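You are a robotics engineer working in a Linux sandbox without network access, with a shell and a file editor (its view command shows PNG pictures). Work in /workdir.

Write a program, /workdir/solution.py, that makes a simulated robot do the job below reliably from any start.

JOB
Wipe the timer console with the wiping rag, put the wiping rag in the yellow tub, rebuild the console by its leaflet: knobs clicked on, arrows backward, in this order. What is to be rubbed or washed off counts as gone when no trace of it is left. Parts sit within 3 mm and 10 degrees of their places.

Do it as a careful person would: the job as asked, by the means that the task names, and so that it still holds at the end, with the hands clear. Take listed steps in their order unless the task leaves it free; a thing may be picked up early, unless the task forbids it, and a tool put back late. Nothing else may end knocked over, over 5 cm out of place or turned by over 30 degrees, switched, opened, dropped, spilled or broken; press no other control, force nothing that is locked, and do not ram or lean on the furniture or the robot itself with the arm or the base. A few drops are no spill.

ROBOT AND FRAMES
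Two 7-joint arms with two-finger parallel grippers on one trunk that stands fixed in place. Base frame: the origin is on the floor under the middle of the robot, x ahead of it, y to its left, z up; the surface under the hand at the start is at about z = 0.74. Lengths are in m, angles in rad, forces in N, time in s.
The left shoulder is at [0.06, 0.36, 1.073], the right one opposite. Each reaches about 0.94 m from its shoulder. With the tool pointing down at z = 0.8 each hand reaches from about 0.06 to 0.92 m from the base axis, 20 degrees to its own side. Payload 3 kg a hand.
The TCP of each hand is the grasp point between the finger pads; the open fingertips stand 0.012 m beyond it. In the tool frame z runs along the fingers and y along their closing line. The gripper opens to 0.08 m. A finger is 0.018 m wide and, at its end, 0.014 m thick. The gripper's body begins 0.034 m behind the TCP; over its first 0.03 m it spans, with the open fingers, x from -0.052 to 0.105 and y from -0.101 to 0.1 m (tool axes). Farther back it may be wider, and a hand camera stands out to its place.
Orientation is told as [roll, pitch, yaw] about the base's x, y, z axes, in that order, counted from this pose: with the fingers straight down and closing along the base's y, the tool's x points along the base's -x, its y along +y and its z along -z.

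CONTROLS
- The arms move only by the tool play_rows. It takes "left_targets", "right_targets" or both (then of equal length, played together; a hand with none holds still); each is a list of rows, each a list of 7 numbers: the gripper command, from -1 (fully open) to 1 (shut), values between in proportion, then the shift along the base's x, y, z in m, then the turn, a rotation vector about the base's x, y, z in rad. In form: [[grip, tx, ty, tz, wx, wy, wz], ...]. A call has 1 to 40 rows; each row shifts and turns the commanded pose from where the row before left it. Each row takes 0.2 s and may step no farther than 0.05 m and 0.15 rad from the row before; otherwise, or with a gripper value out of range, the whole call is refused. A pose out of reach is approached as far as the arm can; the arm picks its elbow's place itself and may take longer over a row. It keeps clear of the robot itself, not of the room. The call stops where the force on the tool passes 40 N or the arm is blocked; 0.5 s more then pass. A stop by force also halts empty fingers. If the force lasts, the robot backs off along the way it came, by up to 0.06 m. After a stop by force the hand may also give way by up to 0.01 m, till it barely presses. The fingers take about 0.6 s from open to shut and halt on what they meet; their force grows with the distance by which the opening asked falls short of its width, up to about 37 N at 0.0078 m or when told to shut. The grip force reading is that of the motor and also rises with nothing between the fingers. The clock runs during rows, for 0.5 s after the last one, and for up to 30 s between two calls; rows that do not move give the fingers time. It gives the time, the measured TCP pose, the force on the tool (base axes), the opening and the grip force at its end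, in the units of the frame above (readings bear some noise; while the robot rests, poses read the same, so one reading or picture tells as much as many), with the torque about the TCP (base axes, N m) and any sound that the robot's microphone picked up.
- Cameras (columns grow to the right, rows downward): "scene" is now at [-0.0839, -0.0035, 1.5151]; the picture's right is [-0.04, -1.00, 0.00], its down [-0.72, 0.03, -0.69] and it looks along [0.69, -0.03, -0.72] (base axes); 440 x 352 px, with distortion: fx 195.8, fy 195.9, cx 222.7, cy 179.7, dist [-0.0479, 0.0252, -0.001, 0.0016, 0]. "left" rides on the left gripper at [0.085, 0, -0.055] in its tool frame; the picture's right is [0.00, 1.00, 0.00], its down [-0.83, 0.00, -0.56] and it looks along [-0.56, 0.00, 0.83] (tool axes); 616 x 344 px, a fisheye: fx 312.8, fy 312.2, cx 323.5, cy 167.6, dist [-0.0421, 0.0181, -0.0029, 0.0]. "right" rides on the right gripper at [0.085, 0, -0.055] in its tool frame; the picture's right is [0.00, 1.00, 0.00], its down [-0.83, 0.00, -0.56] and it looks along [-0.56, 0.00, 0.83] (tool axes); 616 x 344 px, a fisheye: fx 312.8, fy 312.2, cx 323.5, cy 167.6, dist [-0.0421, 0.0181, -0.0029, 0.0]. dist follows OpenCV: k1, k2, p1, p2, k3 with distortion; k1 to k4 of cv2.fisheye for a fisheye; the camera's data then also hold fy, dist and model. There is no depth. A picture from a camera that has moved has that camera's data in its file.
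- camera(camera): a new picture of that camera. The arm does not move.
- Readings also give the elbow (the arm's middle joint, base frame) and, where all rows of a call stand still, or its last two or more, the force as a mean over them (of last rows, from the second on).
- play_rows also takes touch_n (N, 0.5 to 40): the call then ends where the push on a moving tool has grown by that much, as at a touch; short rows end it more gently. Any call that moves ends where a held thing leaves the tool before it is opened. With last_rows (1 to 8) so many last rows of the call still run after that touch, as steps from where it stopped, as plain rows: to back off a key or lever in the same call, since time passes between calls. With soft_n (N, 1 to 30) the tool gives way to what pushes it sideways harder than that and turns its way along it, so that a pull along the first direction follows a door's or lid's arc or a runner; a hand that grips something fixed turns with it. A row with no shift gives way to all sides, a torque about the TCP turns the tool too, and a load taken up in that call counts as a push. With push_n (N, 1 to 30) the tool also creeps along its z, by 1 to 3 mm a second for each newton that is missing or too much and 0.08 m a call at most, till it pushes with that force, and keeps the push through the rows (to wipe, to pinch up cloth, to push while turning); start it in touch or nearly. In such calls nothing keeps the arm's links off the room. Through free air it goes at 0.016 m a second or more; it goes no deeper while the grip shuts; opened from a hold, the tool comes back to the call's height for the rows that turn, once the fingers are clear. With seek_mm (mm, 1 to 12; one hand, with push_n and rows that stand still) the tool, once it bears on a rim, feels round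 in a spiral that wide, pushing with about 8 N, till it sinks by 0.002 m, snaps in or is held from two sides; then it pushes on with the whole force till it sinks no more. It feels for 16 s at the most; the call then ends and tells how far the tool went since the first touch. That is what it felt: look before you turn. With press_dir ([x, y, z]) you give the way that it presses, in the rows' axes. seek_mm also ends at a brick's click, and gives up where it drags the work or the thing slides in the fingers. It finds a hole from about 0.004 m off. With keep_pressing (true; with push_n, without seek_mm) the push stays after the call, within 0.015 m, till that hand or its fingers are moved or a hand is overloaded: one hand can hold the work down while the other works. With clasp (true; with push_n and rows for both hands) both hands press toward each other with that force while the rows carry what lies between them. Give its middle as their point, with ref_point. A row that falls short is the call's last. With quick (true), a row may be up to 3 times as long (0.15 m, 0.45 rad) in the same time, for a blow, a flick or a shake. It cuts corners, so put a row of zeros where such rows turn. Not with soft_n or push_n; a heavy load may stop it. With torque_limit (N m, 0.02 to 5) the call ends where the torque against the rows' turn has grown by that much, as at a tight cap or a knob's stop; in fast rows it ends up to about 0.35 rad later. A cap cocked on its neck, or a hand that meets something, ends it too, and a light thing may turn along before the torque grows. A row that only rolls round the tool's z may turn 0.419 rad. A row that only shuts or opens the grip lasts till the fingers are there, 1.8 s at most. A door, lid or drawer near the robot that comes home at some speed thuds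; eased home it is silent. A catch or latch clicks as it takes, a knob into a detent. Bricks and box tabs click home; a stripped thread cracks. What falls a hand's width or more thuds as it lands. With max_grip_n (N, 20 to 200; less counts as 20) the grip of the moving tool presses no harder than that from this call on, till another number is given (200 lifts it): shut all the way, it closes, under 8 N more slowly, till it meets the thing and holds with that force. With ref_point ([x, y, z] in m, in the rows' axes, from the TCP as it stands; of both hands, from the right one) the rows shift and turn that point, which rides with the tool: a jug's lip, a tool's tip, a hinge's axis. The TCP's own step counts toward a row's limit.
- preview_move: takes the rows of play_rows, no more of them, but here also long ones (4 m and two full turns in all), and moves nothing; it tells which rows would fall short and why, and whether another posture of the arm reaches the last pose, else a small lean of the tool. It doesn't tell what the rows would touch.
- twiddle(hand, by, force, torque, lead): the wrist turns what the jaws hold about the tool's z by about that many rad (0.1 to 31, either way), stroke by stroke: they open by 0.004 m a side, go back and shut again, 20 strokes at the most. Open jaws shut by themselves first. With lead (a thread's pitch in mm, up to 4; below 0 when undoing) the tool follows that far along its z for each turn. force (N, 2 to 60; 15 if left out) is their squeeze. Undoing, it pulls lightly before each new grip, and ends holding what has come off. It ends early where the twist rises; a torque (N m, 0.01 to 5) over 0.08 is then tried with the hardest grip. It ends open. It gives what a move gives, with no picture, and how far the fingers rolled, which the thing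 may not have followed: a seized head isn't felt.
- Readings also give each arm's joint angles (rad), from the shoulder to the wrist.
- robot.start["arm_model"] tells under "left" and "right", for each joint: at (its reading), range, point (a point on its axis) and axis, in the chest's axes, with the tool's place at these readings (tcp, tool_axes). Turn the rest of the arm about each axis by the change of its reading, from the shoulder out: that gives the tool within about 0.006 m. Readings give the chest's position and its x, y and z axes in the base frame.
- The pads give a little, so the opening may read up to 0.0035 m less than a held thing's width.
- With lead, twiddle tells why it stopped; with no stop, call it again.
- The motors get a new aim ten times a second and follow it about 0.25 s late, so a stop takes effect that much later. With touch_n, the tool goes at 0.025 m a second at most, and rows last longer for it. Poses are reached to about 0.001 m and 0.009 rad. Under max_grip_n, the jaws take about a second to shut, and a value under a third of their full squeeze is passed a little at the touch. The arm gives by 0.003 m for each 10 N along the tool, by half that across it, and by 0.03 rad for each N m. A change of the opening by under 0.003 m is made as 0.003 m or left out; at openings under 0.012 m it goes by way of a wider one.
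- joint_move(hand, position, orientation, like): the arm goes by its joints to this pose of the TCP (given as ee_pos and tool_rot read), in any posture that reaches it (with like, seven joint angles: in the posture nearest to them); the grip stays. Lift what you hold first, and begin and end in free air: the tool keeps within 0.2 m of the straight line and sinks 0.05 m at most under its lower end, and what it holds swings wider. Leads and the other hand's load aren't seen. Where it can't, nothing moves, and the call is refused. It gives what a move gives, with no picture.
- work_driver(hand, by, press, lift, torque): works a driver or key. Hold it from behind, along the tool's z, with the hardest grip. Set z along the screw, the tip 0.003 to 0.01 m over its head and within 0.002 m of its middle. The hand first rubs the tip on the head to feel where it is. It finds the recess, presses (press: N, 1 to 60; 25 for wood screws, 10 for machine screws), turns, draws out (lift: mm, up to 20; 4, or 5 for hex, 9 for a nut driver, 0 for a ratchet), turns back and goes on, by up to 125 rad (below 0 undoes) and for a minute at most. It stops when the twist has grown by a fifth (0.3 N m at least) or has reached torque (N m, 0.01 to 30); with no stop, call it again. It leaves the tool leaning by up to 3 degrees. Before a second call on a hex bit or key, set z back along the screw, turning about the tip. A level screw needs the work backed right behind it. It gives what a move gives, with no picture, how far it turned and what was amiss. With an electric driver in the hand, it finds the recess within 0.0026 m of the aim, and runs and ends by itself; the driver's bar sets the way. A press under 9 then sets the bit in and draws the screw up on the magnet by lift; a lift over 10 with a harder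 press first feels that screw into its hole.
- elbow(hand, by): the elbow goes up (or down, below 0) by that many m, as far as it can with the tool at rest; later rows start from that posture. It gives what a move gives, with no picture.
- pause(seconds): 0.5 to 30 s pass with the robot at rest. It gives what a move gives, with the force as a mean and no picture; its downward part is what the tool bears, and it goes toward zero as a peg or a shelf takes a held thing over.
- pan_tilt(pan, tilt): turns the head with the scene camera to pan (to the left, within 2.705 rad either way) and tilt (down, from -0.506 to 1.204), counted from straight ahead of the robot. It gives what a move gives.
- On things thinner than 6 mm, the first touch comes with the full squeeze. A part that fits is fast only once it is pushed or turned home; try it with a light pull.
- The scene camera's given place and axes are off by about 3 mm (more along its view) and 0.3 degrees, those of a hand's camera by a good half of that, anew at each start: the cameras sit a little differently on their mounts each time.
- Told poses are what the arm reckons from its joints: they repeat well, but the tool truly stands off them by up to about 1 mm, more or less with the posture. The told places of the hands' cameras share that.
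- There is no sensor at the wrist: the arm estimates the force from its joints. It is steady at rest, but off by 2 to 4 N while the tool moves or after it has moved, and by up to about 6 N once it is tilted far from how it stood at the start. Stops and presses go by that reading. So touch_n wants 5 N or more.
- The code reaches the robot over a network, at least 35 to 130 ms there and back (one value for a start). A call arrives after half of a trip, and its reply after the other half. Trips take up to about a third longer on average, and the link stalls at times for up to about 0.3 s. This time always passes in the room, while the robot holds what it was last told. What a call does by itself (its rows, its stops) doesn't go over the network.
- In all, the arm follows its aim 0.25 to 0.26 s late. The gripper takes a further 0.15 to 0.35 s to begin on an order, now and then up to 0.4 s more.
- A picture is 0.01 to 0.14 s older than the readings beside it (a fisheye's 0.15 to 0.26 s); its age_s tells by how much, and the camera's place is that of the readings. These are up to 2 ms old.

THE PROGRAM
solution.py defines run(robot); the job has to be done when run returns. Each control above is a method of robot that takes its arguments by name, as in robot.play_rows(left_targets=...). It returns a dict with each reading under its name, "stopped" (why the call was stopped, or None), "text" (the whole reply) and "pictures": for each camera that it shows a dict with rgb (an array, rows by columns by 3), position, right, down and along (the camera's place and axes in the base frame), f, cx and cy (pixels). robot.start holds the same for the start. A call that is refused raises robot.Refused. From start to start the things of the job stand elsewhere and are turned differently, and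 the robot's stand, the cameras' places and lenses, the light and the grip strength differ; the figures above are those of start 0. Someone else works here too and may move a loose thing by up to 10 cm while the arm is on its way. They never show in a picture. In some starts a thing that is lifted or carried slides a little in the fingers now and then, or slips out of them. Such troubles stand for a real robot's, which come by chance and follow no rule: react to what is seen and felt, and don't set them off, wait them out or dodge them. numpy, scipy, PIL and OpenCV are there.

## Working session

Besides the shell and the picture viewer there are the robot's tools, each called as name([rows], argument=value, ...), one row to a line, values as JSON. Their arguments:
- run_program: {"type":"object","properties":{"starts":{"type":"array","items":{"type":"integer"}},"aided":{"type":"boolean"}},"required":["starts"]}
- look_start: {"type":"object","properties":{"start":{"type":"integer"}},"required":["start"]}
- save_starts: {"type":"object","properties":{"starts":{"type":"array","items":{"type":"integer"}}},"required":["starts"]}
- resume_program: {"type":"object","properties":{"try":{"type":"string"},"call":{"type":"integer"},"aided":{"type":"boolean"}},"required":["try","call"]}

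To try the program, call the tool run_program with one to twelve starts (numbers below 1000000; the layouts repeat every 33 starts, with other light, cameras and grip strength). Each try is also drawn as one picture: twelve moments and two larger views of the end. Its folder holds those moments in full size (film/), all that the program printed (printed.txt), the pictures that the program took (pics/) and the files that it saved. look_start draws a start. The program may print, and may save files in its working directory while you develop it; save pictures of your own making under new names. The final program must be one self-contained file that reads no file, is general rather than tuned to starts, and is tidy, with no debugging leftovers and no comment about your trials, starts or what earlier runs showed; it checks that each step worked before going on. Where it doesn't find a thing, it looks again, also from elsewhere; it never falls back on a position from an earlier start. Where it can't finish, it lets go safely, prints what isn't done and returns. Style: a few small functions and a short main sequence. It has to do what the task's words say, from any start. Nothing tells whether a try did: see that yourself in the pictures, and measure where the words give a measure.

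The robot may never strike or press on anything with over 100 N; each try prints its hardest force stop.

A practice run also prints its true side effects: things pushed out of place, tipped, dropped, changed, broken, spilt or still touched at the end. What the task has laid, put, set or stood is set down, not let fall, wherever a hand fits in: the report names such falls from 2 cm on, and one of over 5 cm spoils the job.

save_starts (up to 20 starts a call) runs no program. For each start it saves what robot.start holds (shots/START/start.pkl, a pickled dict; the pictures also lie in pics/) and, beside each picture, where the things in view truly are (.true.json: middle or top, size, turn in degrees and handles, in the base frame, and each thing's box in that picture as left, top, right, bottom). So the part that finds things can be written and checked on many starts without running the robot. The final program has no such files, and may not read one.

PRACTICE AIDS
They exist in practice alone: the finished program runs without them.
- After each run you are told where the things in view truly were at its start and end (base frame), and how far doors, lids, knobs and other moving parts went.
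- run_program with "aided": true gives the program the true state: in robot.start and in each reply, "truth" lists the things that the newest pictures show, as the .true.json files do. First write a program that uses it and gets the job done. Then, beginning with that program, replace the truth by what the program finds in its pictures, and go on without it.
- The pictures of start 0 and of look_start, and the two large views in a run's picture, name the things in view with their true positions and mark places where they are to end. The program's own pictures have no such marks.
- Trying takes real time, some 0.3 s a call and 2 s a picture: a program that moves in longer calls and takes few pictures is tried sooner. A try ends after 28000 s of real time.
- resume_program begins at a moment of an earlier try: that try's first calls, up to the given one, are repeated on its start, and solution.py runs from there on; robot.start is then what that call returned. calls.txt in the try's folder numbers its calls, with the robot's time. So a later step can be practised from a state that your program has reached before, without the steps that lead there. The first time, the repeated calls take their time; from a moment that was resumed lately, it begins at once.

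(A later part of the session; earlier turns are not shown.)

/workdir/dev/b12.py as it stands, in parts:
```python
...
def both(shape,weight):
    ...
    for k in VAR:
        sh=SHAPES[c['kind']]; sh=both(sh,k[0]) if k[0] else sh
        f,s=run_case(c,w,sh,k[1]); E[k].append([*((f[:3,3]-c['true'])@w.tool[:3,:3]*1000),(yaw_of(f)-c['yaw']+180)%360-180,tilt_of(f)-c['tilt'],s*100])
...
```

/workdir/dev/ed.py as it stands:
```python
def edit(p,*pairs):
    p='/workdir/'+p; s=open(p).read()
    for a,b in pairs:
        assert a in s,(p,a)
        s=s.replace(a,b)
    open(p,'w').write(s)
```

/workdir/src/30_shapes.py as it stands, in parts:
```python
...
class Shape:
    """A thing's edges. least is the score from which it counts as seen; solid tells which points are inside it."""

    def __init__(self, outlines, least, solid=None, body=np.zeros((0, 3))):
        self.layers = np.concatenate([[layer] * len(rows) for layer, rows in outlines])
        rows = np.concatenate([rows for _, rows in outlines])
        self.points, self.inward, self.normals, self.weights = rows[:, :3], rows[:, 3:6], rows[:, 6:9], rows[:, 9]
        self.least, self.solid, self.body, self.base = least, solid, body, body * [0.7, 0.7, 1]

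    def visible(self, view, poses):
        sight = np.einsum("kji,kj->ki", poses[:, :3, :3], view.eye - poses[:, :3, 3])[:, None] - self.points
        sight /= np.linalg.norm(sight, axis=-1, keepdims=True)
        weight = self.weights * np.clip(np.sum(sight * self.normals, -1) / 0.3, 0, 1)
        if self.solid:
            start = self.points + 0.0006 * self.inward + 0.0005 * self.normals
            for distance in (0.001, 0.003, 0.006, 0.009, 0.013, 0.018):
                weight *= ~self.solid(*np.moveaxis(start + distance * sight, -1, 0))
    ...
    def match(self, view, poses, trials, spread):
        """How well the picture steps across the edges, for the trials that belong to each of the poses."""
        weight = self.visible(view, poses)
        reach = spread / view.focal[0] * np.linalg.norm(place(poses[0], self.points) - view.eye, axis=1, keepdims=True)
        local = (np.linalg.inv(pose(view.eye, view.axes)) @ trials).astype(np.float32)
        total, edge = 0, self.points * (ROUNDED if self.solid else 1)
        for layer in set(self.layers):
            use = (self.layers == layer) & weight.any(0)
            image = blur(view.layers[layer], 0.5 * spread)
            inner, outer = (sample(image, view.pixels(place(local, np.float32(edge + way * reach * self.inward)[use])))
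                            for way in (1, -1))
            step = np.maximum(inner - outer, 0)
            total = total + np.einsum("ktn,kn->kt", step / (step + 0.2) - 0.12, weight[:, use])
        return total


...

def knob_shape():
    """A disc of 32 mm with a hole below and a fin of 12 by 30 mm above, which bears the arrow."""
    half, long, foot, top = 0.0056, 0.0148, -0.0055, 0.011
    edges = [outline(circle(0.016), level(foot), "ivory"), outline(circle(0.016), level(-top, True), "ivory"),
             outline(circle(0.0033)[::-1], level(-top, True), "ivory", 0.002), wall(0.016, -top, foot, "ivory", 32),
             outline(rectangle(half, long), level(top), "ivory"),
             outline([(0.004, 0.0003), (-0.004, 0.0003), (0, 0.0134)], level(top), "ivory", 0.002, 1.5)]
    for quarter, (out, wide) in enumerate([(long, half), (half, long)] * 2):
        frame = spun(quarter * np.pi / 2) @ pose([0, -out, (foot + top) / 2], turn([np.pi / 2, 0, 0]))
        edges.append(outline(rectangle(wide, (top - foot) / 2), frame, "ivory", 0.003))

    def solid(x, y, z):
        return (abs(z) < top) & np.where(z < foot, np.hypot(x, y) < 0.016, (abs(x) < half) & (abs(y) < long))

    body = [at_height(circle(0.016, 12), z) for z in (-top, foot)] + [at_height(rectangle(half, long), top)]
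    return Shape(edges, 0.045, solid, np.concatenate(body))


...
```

```bash
cd /workdir && python3 - <<'EOF'
import sys; sys.path.insert(0,'dev')
from ed import edit
edit('src/30_shapes.py',
('''    """A thing's edges. least is the score from which it counts as seen; solid tells which points are inside it."""

    def __init__(self, outlines, least, solid=None, body=np.zeros((0, 3))):
''','''    """A thing's edges.

    least is the score from which it counts as seen, solid tells which points are inside it, body holds
    points on its hull, and reverse is what an edge counts for where the picture steps the other way.
    """

    def __init__(self, outlines, least, solid=None, body=np.zeros((0, 3)), reverse=0.0):
'''),
('''        self.least, self.solid, self.body, self.base = least, solid, body, body * [0.7, 0.7, 1]
''','''        self.least, self.solid, self.reverse = least, solid, reverse
        self.body, self.base = body, body * [0.7, 0.7, 1]
'''),
("step = np.maximum(inner - outer, 0)","step = np.maximum(inner - outer, self.reverse * (outer - inner))"),
("def knob_shape():","def knob_shape(reverse=0.0):"),
("return Shape(edges, 0.045, solid, np.concatenate(body))","return Shape(edges, 0.045, solid, np.concatenate(body), reverse)"))
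edit('dev/b12.py',("sh=both(sh,k[0]) if k[0] else sh","sh=knob_shape(k[0]) if k[0] else sh"))
EOF
cd dev; (python3 b12.py knob '[(0.3,5),(0.6,5),(1,5)]' > /tmp/a.txt &  (python3 b12.py dial '[(0,0),(0,5)]'; python3 b12.py knob '[(0.6,0)]') > /tmp/b.txt; wait); cat /tmp/a.txt /tmp/b.txt
```

```text
(0.3, 5) 143 mean [ 0.1  0.2 -0.   0.1  0.7 10. ] sd [1.  0.7 0.9 0.3 1.2 1.1] xy [0.9 1.7 2.4 6.1] [('016.87', 170, 6), ('016.99', 146, 4)]
(0.6, 5) 143 mean [ 0.1  0.2  0.  -1.2  0.8 11.1] sd [ 1.   0.7  0.9 15.   1.3  1.1] xy [0.8 1.7 2.4 6.3] [('016.99', 146, 4), ('023.107', 170, 6)]
(1, 5) 143 mean [ 0.1  0.2  0.1 -1.2  0.8 12. ] sd [ 0.8  0.7  1.1 15.   1.2  1.1] xy [0.8 1.6 2.3 3.8] [('016.99', 146, 3), ('023.107', 170, 1)]
(0, 0) 143 mean [ 0.4  0.1  0.   0.1  0.4 11. ] sd [0.7 0.5 1.  0.7 0.7 3. ] xy [0.8 1.6 2.  2.3] []
(0, 5) 143 mean [ 0.4  0.1  0.1  0.1  0.4 11. ] sd [0.8 0.5 1.  0.8 0.7 3. ] xy [0.8 1.6 2.1 2.4] []
(0.6, 0) 143 mean [ 0.1  0.2  0.  -1.2  0.8 11.1] sd [ 0.9  0.7  1.  15.   1.2  1.1] xy [0.8 1.7 2.1 6.4] [('023.107', 170, 6)]
```

```bash
cd /workdir; ls; ls src dev; wc -l src/*; cat src/50_scene.py
```

```text
build.sh
dev
pics
runs
shots
solution.py
src
start0
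tools
v
dev:
aim.pkl
b1.py
b10.py
b11.py
b12.py
b2.py
b3.py
b4.py
b5.py
b5m.py
b6.py
b7.py
b8.py
b9.py
base.py
dust.py
e2.py
e3.py
e4.py
e5.py
e6.py
e7.py
ed.py
hook.py
kc.pkl
kp.pkl
layouts.pkl
lg.sh
lib.py
mk_aim.py
parts_only.py
sc.pkl
show.py
sum.py
t1.py
t10.py
t2.py
t3.py
t4.py
t5.py
t6.py
t7.py
t8.py
t9.py
t_order.py
t_pivot.py
t_redo.py
t_rub.py
t_snag.py

src:
10_base.py
20_view.py
30_shapes.py
40_heights.py
50_scene.py
60_arm.py
70_bench.py
80_wipe.py
85_parts.py
90_run.py
   94 src/10_base.py
   84 src/20_view.py
  177 src/30_shapes.py
   82 src/40_heights.py
  279 src/50_scene.py
  170 src/60_arm.py
   65 src/70_bench.py
  164 src/80_wipe.py
  211 src/85_parts.py
   45 src/90_run.py
 1371 total
# ---------------------------------------------------------------- finding things

def best_fit(shape, views, seeds, shift, twist, spread=1.2):
    """The pose of a large thing from the view that shows it best, or None."""
    if not len(seeds):
        return None
    found, score = max((fit(shape, view, seeds, shift, twist, ((5, 6, 4), (2.5, 2, 5), (spread, 1, 15)))
                        for view in views), key=lambda result: result[1])
    return found if score > shape.least else None


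def find_console(views, dials):
    """From its red and its blue boss, then by its edges."""
    overhead = Overhead(views, Heights(FACE + 0.008))
    reds, blues = (peaks(blur(overhead.tint(colour), 8 if colour in dials else 4), 0.15) for colour in ("red", "blue"))
    seeds = [pose([*red, FACE], yawed(np.arctan2(*(red - blue)[::-1]))) @ pose(-at_height(BOSSES["red"], 0))
             for red in reds for blue in blues if abs(np.linalg.norm(red - blue) - 0.17) < 0.02]
    return best_fit(console_shape(dials), views, seeds, 0.003, (0.02, 0.02, 0.015))


def rested(console, board):
    """The console set onto the board. It can be aslant only where it hangs far over the board's edge."""
    on_board = Heights.footprint(board)
    if depth_within(on_board)[Heights.cells(console[:3, 3])] > 0.025 or angle(console[:3, 2], UP) < 0.035:
        console = levelled(console)
    underside = place(console, lattice(np.linspace(-0.22, 0.22, 45), np.linspace(-0.05, 0.05, 11), [BOARD - FACE]))
    return raised(console, (np.where(on_board[Heights.cells(underside)], BOARD, TABLE - 0.003) - underside[:, 2]).max())


def find_tub(views):
    ring = disc(0.084) - np.pad(disc(0.064), 10)
    spots = peaks(cv2.filter2D(Overhead(views, Heights(TABLE + 0.04)).tint("yellow"), -1, ring / ring.sum()), 0.25, 8)
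    seeds = [pose([*spot, TABLE + 0.055], yawed(yaw)) for spot in spots for yaw in np.arange(0, np.pi, 0.1)]
    return best_fit(SHAPES["tub"], views, seeds, (0.008, 0.008, 0), (0, 0, 0.04), 2.5)


def find_board(views):
    """The corners of the wooden board."""
    wood = Overhead(views, Heights(BOARD)).tint("wood") > 0.6
    wood = largest(cv2.morphologyEx(opened(wood, 0.004), cv2.MORPH_CLOSE, disc(0.02)))
    if wood.sum() * Heights.CELL ** 2 < 0.03:
        return None
    return at_height(cv2.boxPoints(cv2.minAreaRect(np.float32(Heights.XY[wood]))), BOARD)


def find_leaflet(views, board):
    """The middle of the leaflet's foot, which stands behind the board."""
    back = board[np.argsort(board[:, 0])[2:], :2].mean(0)
    grid = lattice(np.arange(0, 0.15, 0.01), np.arange(-0.1, 0.1, 0.015), np.radians([-96, -90, -84]))
    seeds = pose(at_height(back + grid[:, :2], TABLE), yawed(grid[:, 2]))
    return best_fit(SHAPES["leaflet"], views, seeds, (0.004, 0.006, 0), (0, 0, 0.02))


def find_rag(views, heights):
    """The cells that the rag covers."""
    rag = largest(opened(blur(Overhead(views, heights, 0.012).tint("rag"), 2) > 0.45, 0.006))
    return rag if rag.sum() * Heights.CELL ** 2 > 0.002 else None


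def rag_clings(view):
    """Whether the rag hangs from one of the open fingers."""
    below = [lattice((-0.005, 0.005), side * np.linspace(0.03, 0.044, 4), (0.005, 0.015, 0.025)) for side in (-1, 1)]
    return sample(view.tints["rag"], view.project(place(view.tool, below))).mean(1).max() > 0.3


def newest(found, known):
    return known if found is None else found


class Scene:
    """What stands where, as last seen."""

    def __init__(self):
        self.console = self.tub = self.board = self.leaflet = self.rag = self.bare = None
        self.fixed, self.clothes = Heights(), Heights()
        self.spots, self.dials, self.knobs = {}, [], []     # loose parts; the bosses that have their dial, their knob

    def survey(self, views, is_last):
        """Take in pictures of the whole table. Tells whether the large things are all known.

        Only the last of a series may do without the console, which the rag can hide.
        """
        console = find_console(views, self.dials)
        self.console = newest(console, self.console)
        self.tub, self.board = newest(find_tub(views), self.tub), newest(find_board(views), self.board)
        if self.board is not None:
            self.leaflet = newest(find_leaflet(views, self.board), self.leaflet)
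        if any(thing is None for thing in (self.console if is_last else console, self.tub, self.board, self.leaflet)):
            return False
        self.console, self.fixed, self.clothes = rested(self.console, self.board), Heights(), Heights()
        self.fixed.add_block(self.board)
        across, behind = np.moveaxis((Heights.XY - self.leaflet[:2, 3]) @ self.leaflet[:2, :2], -1, 0)
        self.fixed.add((abs(across) < 0.215) & (abs(behind - 0.1) < 0.103),
                       TABLE + np.maximum(behind + 0.003, 0.01) * np.tan(LEAFLET_SLOPE))
        for view in views:
            self.hide_knobs(view)
        heights = self.heights()
        overhead = Overhead(views, heights, 0.008)
        cloth = opened((overhead.tint("yellow") + overhead.tint("teal") > 0.5) & ~self.over_tub(0.012), 0.008)
        inside = depth_within(cv2.morphologyEx(cloth, cv2.MORPH_CLOSE, disc(0.012)))
        self.clothes.add(inside > 0, TABLE + np.minimum(0.01 + 1.8 * inside, 0.11))
        self.bare = (blur(overhead.tint("grey"), 2) > 0.6) & (heights.z < TABLE + 0.002)
        self.spots = {kind: self.find_spots(kind, overhead) for kind in (*BOSSES, "knob")}
        self.rag = find_rag(views, heights)
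        return True

    def over_tub(self, margin):
        return Heights.footprint(place(self.tub, at_height(rectangle(0.085 + margin, 0.09 + margin), 0)))

    def over_console(self, margin):
        return Heights.footprint(place(self.console, at_height(rectangle(0.23 + margin, 0.06 + margin), 0)))

    def in_tub(self):
        """Where the hand lets go of the rag."""
        return at_height(self.tub[:2, 3], TABLE + 0.038)

    def seat(self, kind, boss):
        """Where a part belongs."""
        return self.console @ pose([*BOSSES[boss], 0.020 if kind == "knob" else 0.0045])

    def heights(self):
        """The height map of the rigid things that stay where they are."""
        heights = Heights()
        heights.z = self.fixed.z
        if self.tub is not None:
            heights.add(self.over_tub(0) & ~self.over_tub(-0.012), self.tub[2, 3])
        if self.console is not None:
            face = self.console[2, 3] - (Heights.XY - self.console[:2, 3]) @ self.console[:2, 2]
            heights.add(self.over_console(0), face)
            bumps = [(NOZZLE, 0.014, 0.026)]
            for boss, spot in BOSSES.items():
                bumps += [(spot, 0.027 if boss in self.dials else 0.01, 0.009),
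                          (spot, 0.016, 0.031) if boss in self.knobs else (spot, 0.003, 0.019)]
            for spot, radius, top in bumps:
                heights.add_block(place(self.console, at_height(circle(radius) + spot, top)))
        return heights

    def obstacles(self, but=None, clothes=True):
        """The height map that a hand has to clear, with the loose parts, save one at the place but."""
        heights = self.heights()
        heights.add(clothes, self.clothes.z)
        if self.console is not None:
            heights.add(self.over_console(0.012), BOARD + 0.014)
        for kind, spots in self.spots.items():
            loose, radius = (3 - len(self.knobs), 0.018) if kind == "knob" else (kind not in self.dials, 0.027)
            for spot in spots[:loose]:
                if but is None or np.linalg.norm(spot[:2] - but[:2]) > 0.025:
                    heights.add_block(spot + at_height(circle(radius), 0.02 if kind == "knob" else 0.01))
        heights.z = cv2.dilate(heights.z, disc(0.004))
        return heights

    def note(self, kind, spot):
        """The part that is being fetched is at this place."""
        others = [other for other in self.spots[kind] if np.linalg.norm(other[:2] - spot[:2]) > 0.025]
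        self.spots[kind][:] = [spot, *others[len(others) == len(self.spots[kind]):]]

    def free_place(self):
        """The middle of the widest patch of bare table near the robot."""
        room = np.minimum(depth_within(self.bare & (self.obstacles().z < TABLE + 0.002)), 0.11)
        room -= 0.1 * np.linalg.norm(Heights.XY - [0.46, -0.1], axis=-1)
        room -= 0.5 * np.maximum(0.38 - np.linalg.norm(abs(Heights.XY) - SHOULDER[:2], axis=-1), 0)
        return at_height(Heights.XY[np.unravel_index(room.argmax(), room.shape)], TABLE)

    def find_spots(self, kind, overhead):
        """Places where there may be a knob, or the dial of that colour, the likeliest first."""
        rim = self.over_console(0.005) & ~self.over_console(-0.014)
        usable = overhead.seen & (self.fixed.z < BOARD + 0.001) & (self.clothes.z < TABLE + 0.02) & ~rim
        if kind == "knob":
            white = usable * overhead(lambda view: view.layers["white"])
            around = cv2.dilate(blur(white, 2.5), disc(0.03) - np.pad(disc(0.028), 1))
            strength = blur(blur(white, 3) - np.maximum(around, 0.6), 1.5) + 0.04
            strength[self.over_console(0)] *= 0.5
        else:
            strength = cv2.filter2D(usable * overhead.tint(kind), -1, disc(0.028) / disc(0.028).sum()) - 0.15
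        heights, in_reach = self.heights(), abs(Heights.XY[..., 0] - 0.63) < 0.35
        return [at_height(spot, heights.at(spot) + 0.008) for spot in peaks(strength * in_reach, 0.06)]

    def hide_knobs(self, view):
        """Keep the knobs that are on from passing for loose ones."""
        for boss in self.knobs:
            body = place(self.seat("knob", boss), 1.3 * SHAPES["knob"].body)
            if view.shows(body).any():
                view.hide(body)

    def spots_near(self, kind, view, near):
        """The three places in a close view that are most worth searching for a part last seen at near."""
        self.hide_knobs(view)
        spots = self.find_spots(kind, Overhead([view], self.heights(), 0.008))
        spots.sort(key=lambda spot: np.linalg.norm(spot - near))
        spots = [spot for spot in spots if np.linalg.norm(spot - near) < 0.14]
        if not spots or np.linalg.norm((spots[0] - near)[:2]) > 0.008:
            spots.insert(1, near)
        return spots[:3]

    def locate(self, kind, view, near, before=None):
        """The pose of the part that rests at or near a place, from a close view, or None. before is its last pose."""
        shape, heights, spots = SHAPES[kind], self.heights(), self.spots_near(kind, view, near)

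        def unsupported(trials):
            gap = np.maximum(heights.lift(trials, shape.base), TABLE - place(trials, shape.body)[..., 2].min(-1))
            tipping = angle(trials[..., 2:3, :3], RESTING).min(-1) * (kind == "knob")
            return 2 * np.maximum(abs(gap) - 0.002, 0) + 0.15 * np.minimum(tipping, 0.12)

        best, most = None, shape.least
        if before is not None:
            found, score = fit(shape, view, before, 0.002, 0.04, ((3, 1, 5), (2, 1, 5), (1.2, 1, 12)), unsupported)
            best, most = (found, score + 0.012) if score > most else (best, most)
        for spot, (axes, kept) in itertools.product(spots, ((STANDING, 30), (LYING, 100))):
            seeds = raised(pose(spot, axes), heights.lift(pose(spot, axes), shape.base))
            stages = ((5, kept, 3), (3, kept // 3, 5), (2, kept // 10, 6), (1.2, 2, 14))
            found, score = fit(shape, view, seeds, 0.004, 0.1, stages, unsupported)
            score -= 0.06 * (kind == "knob" and found[2, 3] > FACE)      # white lettering is somewhat like a knob
            if score > most:
                best, most = found, score
            if most > shape.least + 0.065:
                break
        return None if best is None else settled(best, shape, heights, view.eye)

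    def sight_tub(self, view):
        """Follow the tub, should it have been moved."""
        def moved(trials):
            return 0.015 * (np.linalg.norm((trials - self.tub)[..., :3, 3], axis=-1) > 0.012)

        seeds = pose(at_height(lattice(*[np.linspace(-0.1, 0.1, 15)] * 2), 0)) @ self.tub
        stages = ((7, 30, 4), (4, 6, 5), (2.5, 1, 10))
        found, score = fit(SHAPES["tub"], view, seeds, (0.006, 0.006, 0), (0, 0, 0.06), stages, moved)
        self.tub = found if score > 0.025 else self.tub

    def sight_console(self, view):
        """Take the console's place anew from a close view. Its known height gives the camera's offset."""
        shape, slack = console_shape(self.dials), 0.0015 if view.offsets else 0.006
        seeds = self.console @ pose(at_height(lattice(*[(-0.008, 0, 0.008)] * 2), 0))
        found, score = fit(shape, view, seeds, 0.003, (0, 0, 0.015), ((10, 4, 4), (5, 2, 4), (2, 1, 6), (1.2, 1, 10)),
                           lambda trials: 6 * np.maximum(abs(trials - self.console)[..., 2, 3] - slack, 0))
        if score < 0.03:
            raise Failed("the console is not where it was")
        along = (self.console - found)[2, 3] / view.axes[2, 2]
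        view.offsets.append(view.offset + along)
        view.eye += along * view.axes[:, 2]
        self.console = pose(along * view.axes[:, 2]) @ found


def settled(part, shape, heights, eye):
    """The part moved along the line of sight till it rests on what is under it, and set level if it nearly is."""
    if angle(part[:3, 2], UP) < 0.15:
        part = levelled(part)
    body, sight = place(part, shape.body), part[:3, 3] - eye
    gap = min(heights.at(body) - body[:, 2].min(), key=abs)
    return pose(part[:3, 3] + (abs(gap) < 0.007) * gap * sight / sight[2], part[:3, :3])


def in_hand(kind, view, held):
    """The pose of the held part in the tool's frame. It is as given, unless it has slid in the fingers."""
    expected, is_dial = view.tool @ held, kind != "knob"

    def unlikely(trials):
        turned = np.arccos(np.minimum(abs((np.linalg.inv(expected) @ trials)[..., [0, 2], [0, 2]]), 1)).sum(-1)
        shifted = np.linalg.norm((trials - expected)[..., :3, 3] @ view.tool[:3, [0, 2]], axis=-1)
        return 0.03 * turned + (0.5 if is_dial else 2) * np.minimum(shifted, 0.004) + 2 * np.maximum(shifted - 0.006, 0)

    tilts = (-0.16, 0, 0.16)
    slips = lattice((-0.004, 0, 0.004), [0], (-0.003, 0, 0.003, 0.006), tilts if is_dial else [0], tilts, [0])
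    spins = yawed(np.array((-0.12, 0, 0.12) if is_dial else (0, np.pi)))
    seeds = view.tool @ pose(held[:3, 3] + slips[:, :3], turn(slips[:, 3:]) @ held[:3, :3] @ spins[:, None])
    stages = ((7, 16, 4), (4, 6, 5), (2.5, 3, 6), (2, 1, 12))
    found, score = max((fit(SHAPES[kind], view, starts, 0.002, (0.04 * is_dial, 0.04, 0.04 * is_dial), stages[first:],
                            unlikely, view.tool[:3, :3]) for starts, first in ((seeds, 0), (expected, 1))),
                       key=lambda result: result[1])
    return np.linalg.inv(view.tool) @ found if score > -0.02 else held


def find_dust(view, console):
    """Which patches of the console's open end look warmer than its clean, bluish face."""
    first, last, half = OPEN_END
    patches = lattice(np.linspace(first + 0.009, last - 0.009, 7), np.linspace(0.009 - half, half - 0.009, 5))
    points = place(console, at_height(patches[:, None] + lattice(*[np.linspace(-0.0065, 0.0065, 11)] * 2), 0))
    red, _, blue = np.moveaxis(sample(blur(view.image, 1.2), view.project(points)), -1, 0)
    warmth = np.percentile((red - blue) / (red + blue + 0.05), 15, axis=1)
    return (warmth > 0.4 * min(np.median(warmth), -0.02)) | (view.shows(points).min(1) < 0.5)
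```

```bash
cd /workdir; cat src/10_base.py src/20_view.py src/30_shapes.py src/40_heights.py
```

```text
"""Wipe the timer console, put the rag in the tub, then fit the three dials and the three knobs.

Poses are 4 x 4 matrices in the base frame. The frame of a part or of the console has z up
and y toward its back, which is where the arrows have to point.
"""
import itertools

import cv2
import numpy as np
from scipy.spatial.transform import Rotation

TABLE, BOARD, FACE = 0.740, 0.752, 0.792        # heights of the table, the board, the console's face
BOSSES = {"red": (0.125, 0.006), "green": (0.040, 0.006), "blue": (-0.045, 0.006)}
NAMES = {"rag": "rag", "knob": "knob", **{colour: colour + " dial" for colour in BOSSES}}
NOZZLE = (0.198, 0.006)
OPEN_END = (-0.214, -0.088, 0.045)              # the console's flat, dusty end: x from, x to, half width
LEAFLET_SLOPE = np.radians(54)
SHOULDER = np.array([0.06, 0.36, 1.073])        # the left one
DOWN = np.diag([-1.0, 1.0, -1.0])               # the tool's axes with the fingers straight down
UP = np.array([0.0, 0.0, 1.0])
RANDOM = np.random.default_rng(0)


class Failed(Exception):
    """A step that cannot be finished."""


# ---------------------------------------------------------------- geometry

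def pose(position, axes=np.eye(3)):
    """Poses from positions and axes, of any leading shape."""
    position = np.asarray(position, float)
    out = np.zeros(np.broadcast_shapes(position.shape[:-1], axes.shape[:-2]) + (4, 4))
    out[..., :3, :3], out[..., :3, 3], out[..., 3, 3] = axes, position, 1
    return out


def turn(vector):
    vector = np.asarray(vector, float)
    return Rotation.from_rotvec(vector.reshape(-1, 3)).as_matrix().reshape(vector.shape + (3,))


def yawed(angle):
    return turn(np.multiply.outer(angle, UP))


def spun(angle):
    return pose([0, 0, 0], yawed(angle))


def raised(poses, by):
    return pose(poses[..., :3, 3] + np.multiply.outer(by, UP), poses[..., :3, :3])


def place(poses, points):
    """Points given in the frames of poses, in the frame that the poses are given in."""
    return np.asarray(points) @ np.swapaxes(poses[..., :3, :3], -1, -2) + poses[..., None, :3, 3]


def angle(a, b):
    return np.arccos(np.clip(np.sum(a * b, -1), -1, 1))


def between(a, b):
    """The least rotations that take the directions a to b."""
    return turn(np.cross(a, b) / np.sinc(angle(a, b) / np.pi)[..., None])


def levelled(frame):
    return pose(frame[:3, 3], between(frame[:3, 2], UP) @ frame[:3, :3])


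def wrap(a):
    return (a + np.pi) % (2 * np.pi) - np.pi


def lattice(*axes):
    return np.array(list(itertools.product(*axes)))


def circle(radius, count=48):
    a = np.linspace(0, 2 * np.pi, count, endpoint=False)
    return radius * np.stack([np.cos(a), np.sin(a)], 1)


def rectangle(x, y):
    return np.array([[x, -y], [x, y], [-x, y], [-x, -y]])


def at_height(points, z):
    points = np.asarray(points, float)
    return np.concatenate([points, np.broadcast_to(z, points.shape[:-1])[..., None]], -1)


# ---------------------------------------------------------------- pictures

TINTS = {"red": (-25, 13, 0.38, 1), "wood": (22, 37, 0.3, 0.62), "yellow": (38, 62, 0.45, 1),
         "green": (105, 160, 0.28, 1), "teal": (170, 200, 0.35, 1), "rag": (203, 220, 0.33, 0.64),
         "blue": (214, 234, 0.53, 1), "grey": (-30, 330, 0, 0.13)}      # hue from, to; saturation from, to


def blur(image, sigma):
    return cv2.GaussianBlur(image, (0, 0), sigma)


def sample(image, pixels):
    """The image's values at pixels (column, row) of any leading shape."""
    flat = np.asarray(pixels, np.float32).reshape(-1, 2)
    padded = np.zeros((len(flat) // 1024 + 1, 1024, 2), np.float32)
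    padded.reshape(-1, 2)[:len(flat)] = flat
    values = cv2.remap(image, padded, None, cv2.INTER_LINEAR, borderMode=cv2.BORDER_REPLICATE)
    return values.reshape(-1, *image.shape[2:])[:len(flat)].reshape(pixels.shape[:-1] + image.shape[2:])


def balanced(rgb):
    """The picture with its colour cast taken out, judged by its bright, nearly grey pixels."""
    image = rgb.astype(np.float32) / 255
    for tolerance in (0.3, 0.15):
        top, bottom = image.max(2), image.min(2)
        grey = (bottom > (1 - tolerance) * top) & (top > 0.2) & (rgb.max(2) < 250)
        if grey.any():
            cast = np.median(image[grey] / image[grey].mean(1, keepdims=True), 0)
            image = image / cast
    return image


class View:
    """A picture of a hand's fisheye camera, with the tool's pose and opening at that moment.

    offsets is the camera's growing list of measurements of how far along its view it sits off its given place.
    """

    def __init__(self, picture, tool, opening, offsets):
        self.axes = Rotation.from_matrix(np.stack([picture[k] for k in ("right", "down", "along")], 1)).as_matrix()
        self.tool, self.offsets, self.offset = tool, offsets, np.median(offsets or [0])
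        self.eye = picture["position"] + self.offset * self.axes[:, 2]
        self.focal = np.float32([picture["f"], picture["fy"]])
        self.centre = np.float32([picture["cx"], picture["cy"]])
        self.lens = np.float32(picture["dist"])
        self.image = balanced(picture["rgb"])
        r, g, b = np.moveaxis(self.image, 2, 0)
        top, bottom = self.image.max(2), self.image.min(2)
        level = blur(top, 5 / max(self.eye[2] - BOARD, 0.14)) + 0.05
        self.layers = {"red": (r - g) / level, "green": (g - r) / level, "blue": (b - r) / level,
                       "yellow": (2 * g - r - b) / level, "light": (r + g) / 2 / level,
                       "white": (1.5 * bottom - 0.5 * top) / level}
        self.layers["ivory"] = self.layers["white"] + 5 * np.clip(blur(r - g, 1.5) / level, -0.06, 0.06)
        hue, saturation, _ = np.moveaxis(cv2.cvtColor(blur(self.image, 0.7), cv2.COLOR_RGB2HSV), 2, 0)
        self.tints = {name: np.float32(((hue - low) % 360 <= high - low) & (pale <= saturation) & (saturation <= deep)
                                       & (top > 0.07)) for name, (low, high, pale, deep) in TINTS.items()}
        self.free = np.pad(np.ones(np.subtract(top.shape, 6), np.float32), 3)
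        for side in (-1, 1):
            joints = [(0.013, 0, 0.015), (-0.008, 0, 0.018), (-0.03, 0.012, 0.03), (-0.045, 0.012, 0.06)]
            for ends in zip(joints, joints[1:]):
                box = [(x, side * (opening / 2 + y), z) for z, *ys in ends for y in ys for x in (-0.011, 0.011)]
                self.hide(place(tool, box))

    def hide(self, points):
        """Leave out the part of the picture that these points span."""
        cv2.fillConvexPoly(self.free, cv2.convexHull(np.int32(self.project(points))), 0)

    def pixels(self, local):
        x, y, z = np.moveaxis(np.asarray(local, np.float32), -1, 0)
        radius = np.sqrt(x * x + y * y) + np.float32(1e-9)
        theta = np.arctan2(radius, z)
        square, k = theta * theta, self.lens
        scale = theta / radius * (1 + square * (k[0] + square * (k[1] + square * (k[2] + square * k[3]))))
        return np.stack([x * scale * self.focal[0] + self.centre[0], y * scale * self.focal[1] + self.centre[1]], -1)

    def project(self, points):
        return self.pixels((points - self.eye) @ self.axes)

    def shows(self, points):
        """1 for points that are within the picture and not hidden."""
        ahead = (points - self.eye) @ self.axes[:, 2] > 0.4 * np.linalg.norm(points - self.eye, axis=-1)
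        return ahead * sample(self.free, self.project(points))


# ---------------------------------------------------------------- shapes, and fitting them to pictures

def outline(corners, frame, layer, step=0.0025, weight=1.0):
    """Samples along a flat outline, rows of point, inward direction, normal and weight.

    The inner side of an anticlockwise outline is the one that is stronger in the layer.
    """
    corners = np.asarray(corners, float)
    sides = np.roll(corners, -1, 0) - corners
    ends = np.cumsum(np.linalg.norm(sides, axis=1))
    count = round(ends[-1] / step)
    along = (np.arange(count) + 0.5) * ends[-1] / count
    side = np.searchsorted(ends, along)
    tangent = sides[side] / np.linalg.norm(sides[side], axis=1, keepdims=True)
    points = corners[side] + sides[side] - tangent * (ends[side] - along)[:, None]
    inward = at_height(tangent[:, ::-1] * [-1, 1], 0) @ frame[:3, :3].T
    return layer, np.c_[place(frame, at_height(points, 0)), inward, np.tile([*frame[:3, 2], weight], (count, 1))]


def wall(radius, low, high, layer, count):
    """Samples along both edges of a cylinder's wall."""
    out = at_height(circle(1, count), 0)
    return layer, np.concatenate([np.c_[radius * out + z * UP, np.tile(way * UP, (count, 1)), out, np.ones(count)]
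                                  for z, way in ((low, 1), (high, -1))])


def level(z, flipped=False):
    return pose([0, 0, z], DOWN if flipped else np.eye(3))


ROUNDED = 0.982     # the parts' rounded edges make them look this much smaller


class Shape:
    """A thing's edges.

    least is the score from which it counts as seen, solid tells which points are inside it, body holds
    points on its hull, and reverse is what an edge counts for where the picture steps the other way.
    """

    def __init__(self, outlines, least, solid=None, body=np.zeros((0, 3)), reverse=0.0):
        self.layers = np.concatenate([[layer] * len(rows) for layer, rows in outlines])
        rows = np.concatenate([rows for _, rows in outlines])
        self.points, self.inward, self.normals, self.weights = rows[:, :3], rows[:, 3:6], rows[:, 6:9], rows[:, 9]
        self.least, self.solid, self.reverse = least, solid, reverse
        self.body, self.base = body, body * [0.7, 0.7, 1]

    def visible(self, view, poses):
        sight = np.einsum("kji,kj->ki", poses[:, :3, :3], view.eye - poses[:, :3, 3])[:, None] - self.points
        sight /= np.linalg.norm(sight, axis=-1, keepdims=True)
        weight = self.weights * np.clip(np.sum(sight * self.normals, -1) / 0.3, 0, 1)
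        if self.solid:
            start = self.points + 0.0006 * self.inward + 0.0005 * self.normals
            for distance in (0.001, 0.003, 0.006, 0.009, 0.013, 0.018):
                weight *= ~self.solid(*np.moveaxis(start + distance * sight, -1, 0))
        return weight / self.weights.sum() * view.shows(place(poses, self.points))

    def match(self, view, poses, trials, spread):
        """How well the picture steps across the edges, for the trials that belong to each of the poses."""
        weight = self.visible(view, poses)
        reach = spread / view.focal[0] * np.linalg.norm(place(poses[0], self.points) - view.eye, axis=1, keepdims=True)
        local = (np.linalg.inv(pose(view.eye, view.axes)) @ trials).astype(np.float32)
        total, edge = 0, self.points * (ROUNDED if self.solid else 1)
        for layer in set(self.layers):
            use = (self.layers == layer) & weight.any(0)
            image = blur(view.layers[layer], 0.5 * spread)
            inner, outer = (sample(image, view.pixels(place(local, np.float32(edge + way * reach * self.inward)[use])))
                            for way in (1, -1))
            step = np.maximum(inner - outer, self.reverse * (outer - inner))
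            total = total + np.einsum("ktn,kn->kt", step / (step + 0.2) - 0.12, weight[:, use])
        return total


def fit(shape, view, poses, shift, twist, stages, penalty=None, axes=np.eye(3)):
    """The best of the poses after a local search, and its score.

    shift and twist are the search's first spreads along and about the axes. Each stage
    gives the pixels across which an edge is compared, the poses kept and the rounds of search.
    """
    def rate(trials):
        return shape.match(view, poses, trials, spread) - (penalty(trials) if penalty else 0)

    def moved(start, steps):
        return pose(start[..., :3, 3] + steps[..., :3], turn(steps[..., 3:]) @ start[..., :3, :3])

    poses, spread = np.reshape(poses, (-1, 4, 4)), stages[0][0]
    first = np.kron(np.eye(2), axes) * np.r_[np.broadcast_to(shift, 3), np.broadcast_to(twist, 3)]
    first = first @ first.T + 1e-14 * np.eye(6)
    nudges = np.r_[np.zeros((1, 3)), at_height(circle(1.2, 6), 0)] * np.sqrt(first.diagonal()[:3])
    trials = pose(poses[:, None, :3, 3] + nudges, poses[:, None, :3, :3])
    poses, cover = trials[np.arange(len(poses)), rate(trials).argmax(1)], np.tile(first, (len(poses), 1, 1))
    for spread, keep, rounds in stages:
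        best = np.argsort(-rate(poses[:, None])[:, 0])[:keep]
        poses, cover = poses[best], cover[best] + 0.01 * first
        for _ in range(rounds):
            steps = RANDOM.normal(size=(len(poses), 100, 6)) @ np.swapaxes(np.linalg.cholesky(cover), 1, 2)
            steps *= np.linspace(0.3, 1.2, 100)[:, None]
            elite = np.take_along_axis(steps, np.argsort(-rate(moved(poses[:, None], steps)))[:, :10, None], 1)
            cover = 0.5 * cover + np.swapaxes(elite, 1, 2) @ elite / 10
            poses = moved(poses, elite.mean(1))
    scores = rate(poses[:, None])[:, 0]
    return poses[scores.argmax()], scores.max()


def d_shape(radius, flat):
    return np.minimum(circle(radius), [1, flat])


def dial_shape(colour):
    """A ring of 54 by 9 mm round its middle, with a flat in the hole and a white mark, both at the back."""
    faces = [outline(edge, level(z, z < 0), colour, 0.004) for z in (0.0045, -0.0045)
             for edge in (circle(0.027), d_shape(0.0105, 0.007)[::-1])]
    mark = outline([(0, 0.0175), (-0.0047, 0.025), (0.0047, 0.025)], level(0.0045), colour, 0.002, 2)
    return Shape([*faces, mark, wall(0.027, -0.0045, 0.0045, colour, 36)], 0.08,
                 lambda x, y, z: (abs(z) < 0.0045) & (abs(np.hypot(x, y) - 0.019) < 0.008),
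                 np.concatenate([at_height(circle(0.027, 16), z) for z in (-0.0045, 0.0045)]))


def knob_shape(reverse=0.0):
    """A disc of 32 mm with a hole below and a fin of 12 by 30 mm above, which bears the arrow."""
    half, long, foot, top = 0.0056, 0.0148, -0.0055, 0.011
    edges = [outline(circle(0.016), level(foot), "ivory"), outline(circle(0.016), level(-top, True), "ivory"),
             outline(circle(0.0033)[::-1], level(-top, True), "ivory", 0.002), wall(0.016, -top, foot, "ivory", 32),
             outline(rectangle(half, long), level(top), "ivory"),
             outline([(0.004, 0.0003), (-0.004, 0.0003), (0, 0.0134)], level(top), "ivory", 0.002, 1.5)]
    for quarter, (out, wide) in enumerate([(long, half), (half, long)] * 2):
        frame = spun(quarter * np.pi / 2) @ pose([0, -out, (foot + top) / 2], turn([np.pi / 2, 0, 0]))
        edges.append(outline(rectangle(wide, (top - foot) / 2), frame, "ivory", 0.003))

    def solid(x, y, z):
        return (abs(z) < top) & np.where(z < foot, np.hypot(x, y) < 0.016, (abs(x) < half) & (abs(y) < long))

    body = [at_height(circle(0.016, 12), z) for z in (-top, foot)] + [at_height(rectangle(half, long), top)]
    return Shape(edges, 0.045, solid, np.concatenate(body), reverse)


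def console_shape(dials=()):
    """The console's face, with its light rim, its gold line and the bosses, or the dials that are on them."""
    edges = [outline(rectangle(0.224, 0.054)[::-1], level(0), "light", 0.008),
             outline(rectangle(0.21975, 0.04975), level(0), "light", 0.008),
             outline(rectangle(0.21825, 0.04825)[::-1], level(0), "light", 0.008)]
    for colour, spot in BOSSES.items():
        rim = spot + (circle(0.027) if colour in dials else d_shape(0.01, 0.0065))
        top, foot = (outline(rim, level(z), colour, 0.003 if colour in dials else 0.0015, 2) for z in (0.009, 0))
        foot[1][:, 6:9] = -foot[1][:, 3:6]          # a foot is seen only from outside
        edges += [top, foot]
    return Shape(edges, 0.1)


def tub_shape():
    """The tub's silhouette: its rim where a wall is seen from inside, else that wall's foot."""
    edges = [outline(rectangle(0.084, 0.089), level(z), "yellow", 0.008) for z in (0, -0.055)]
    for (_, rows), way in zip(edges, (1, -1)):
        rows[:, 6:9] = way * 4 * rows[:, 3:6]
    return Shape(edges, 0.12)


def leaflet_shape():
    """The leaflet's sheet, which leans back from the middle of its foot."""
    leaning = pose([0, 0, 0], turn([LEAFLET_SLOPE, 0, 0]))
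    return Shape([outline(rectangle(0.21, 0.16) + [0, 0.16], leaning, "white", 0.008)], 0.03)


def attitudes(tilts, spins, headings):
    angles = lattice(np.arange(0, 360, 360 / headings), tilts, spins)
    return Rotation.from_euler("ZYZ", angles, degrees=True).as_matrix()


STANDING = np.concatenate([attitudes([0], [0], 36), attitudes([18, 34], range(0, 360, 15), 10)])
LYING = np.concatenate([attitudes([92], [90, 270], 36), attitudes([122], [0, 180], 36), attitudes([180], [0], 36),
                        attitudes([70, 105, 155], range(0, 360, 45), 12)])
# Which way is up for a knob at rest, in its own frame.
RESTING = np.array([UP, -UP, (0, 1, -0.02), (0, -1, -0.02), (0.848, 0, -0.53), (-0.848, 0, -0.53)])
SHAPES = {"knob": knob_shape(), "tub": tub_shape(), "leaflet": leaflet_shape(),
          **{colour: dial_shape(colour) for colour in BOSSES}}


# ---------------------------------------------------------------- the table as a height map

class Heights:
    """The height of whatever stands on the table, in cells of 2 mm."""
    CELL, CORNER, SHAPE = 0.002, np.array([0.2, -0.95]), (450, 850)
    XY = CORNER + CELL * np.moveaxis(np.indices(SHAPE), 0, -1)

    def __init__(self, z=TABLE):
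        self.z = np.full(self.SHAPE, z, np.float32)

    @classmethod
    def cells(cls, points):
        index = np.rint((np.asarray(points)[..., :2] - cls.CORNER) / cls.CELL).astype(int)
        return np.clip(index[..., 0], 0, cls.SHAPE[0] - 1), np.clip(index[..., 1], 0, cls.SHAPE[1] - 1)

    @classmethod
    def footprint(cls, points):
        hull = cv2.convexHull(np.stack(cls.cells(points)[::-1], -1).astype(np.int32))
        return cv2.fillConvexPoly(np.zeros(cls.SHAPE, np.uint8), hull, 1) > 0

    def add(self, where, z):
        self.z = np.where(where, np.maximum(self.z, z), self.z).astype(np.float32)

    def add_block(self, points):
        self.add(self.footprint(points), points[:, 2].max())

    def at(self, points):
        return self.z[self.cells(points)]

    def lift(self, poses, points, floor=TABLE):
        """How far each pose has to rise for its points to be clear; below zero where there is room."""
        placed = place(poses, points)
        return (np.maximum(self.at(placed), floor) - placed[..., 2]).max(-1)


class Overhead:
    """Pictures laid onto the height map, each cell from the views that look down on it most steeply."""

    def __init__(self, views, heights, above=0.0):
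        points = at_height(Heights.XY, heights.z + above).astype(np.float32)
        self.views, self.pixels, self.weights = views, [view.project(points) for view in views], []
        for view in views:
            sight = np.float32(view.eye) - points
            weight = view.shows(points) * (sight[..., 2] / np.linalg.norm(sight, axis=-1)) ** 10
            for rise in (0.01, 0.025, 0.04):
                weight *= heights.at(points + rise * sight / np.maximum(sight[..., 2:], 0.01)) < points[..., 2] + rise
            self.weights.append(np.float32(weight))
        self.seen = sum(self.weights) > 0.002

    def __call__(self, picture_of):
        total = sum(weight * cv2.remap(picture_of(view), pixels, None, cv2.INTER_LINEAR)
                    for view, pixels, weight in zip(self.views, self.pixels, self.weights))
        return self.seen * total / (sum(self.weights) + 1e-9)

    def tint(self, name):
        return self(lambda view: view.tints[name])


def disc(radius):
    return cv2.getStructuringElement(cv2.MORPH_ELLIPSE, (2 * round(radius / Heights.CELL) + 1,) * 2)


def opened(image, radius):
    return cv2.morphologyEx(np.float32(image), cv2.MORPH_OPEN, disc(radius))


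def depth_within(mask):
    return Heights.CELL * cv2.distanceTransform(np.uint8(mask), cv2.DIST_L2, 5)


def largest(mask):
    _, labels, stats, _ = cv2.connectedComponentsWithStats(np.uint8(mask))
    return labels == 1 + stats[1:, cv2.CC_STAT_AREA].argmax() if len(stats) > 1 else labels > 0


def peaks(image, least, most=6):
    """The places of a map's highest peaks, the highest first."""
    image = np.float32(image + 1e-4 * RANDOM.random(image.shape))
    tops = (image == cv2.dilate(image, disc(0.024))) & (image > least)
    return list(Heights.XY[tops][np.argsort(-image[tops])[:most]])
```

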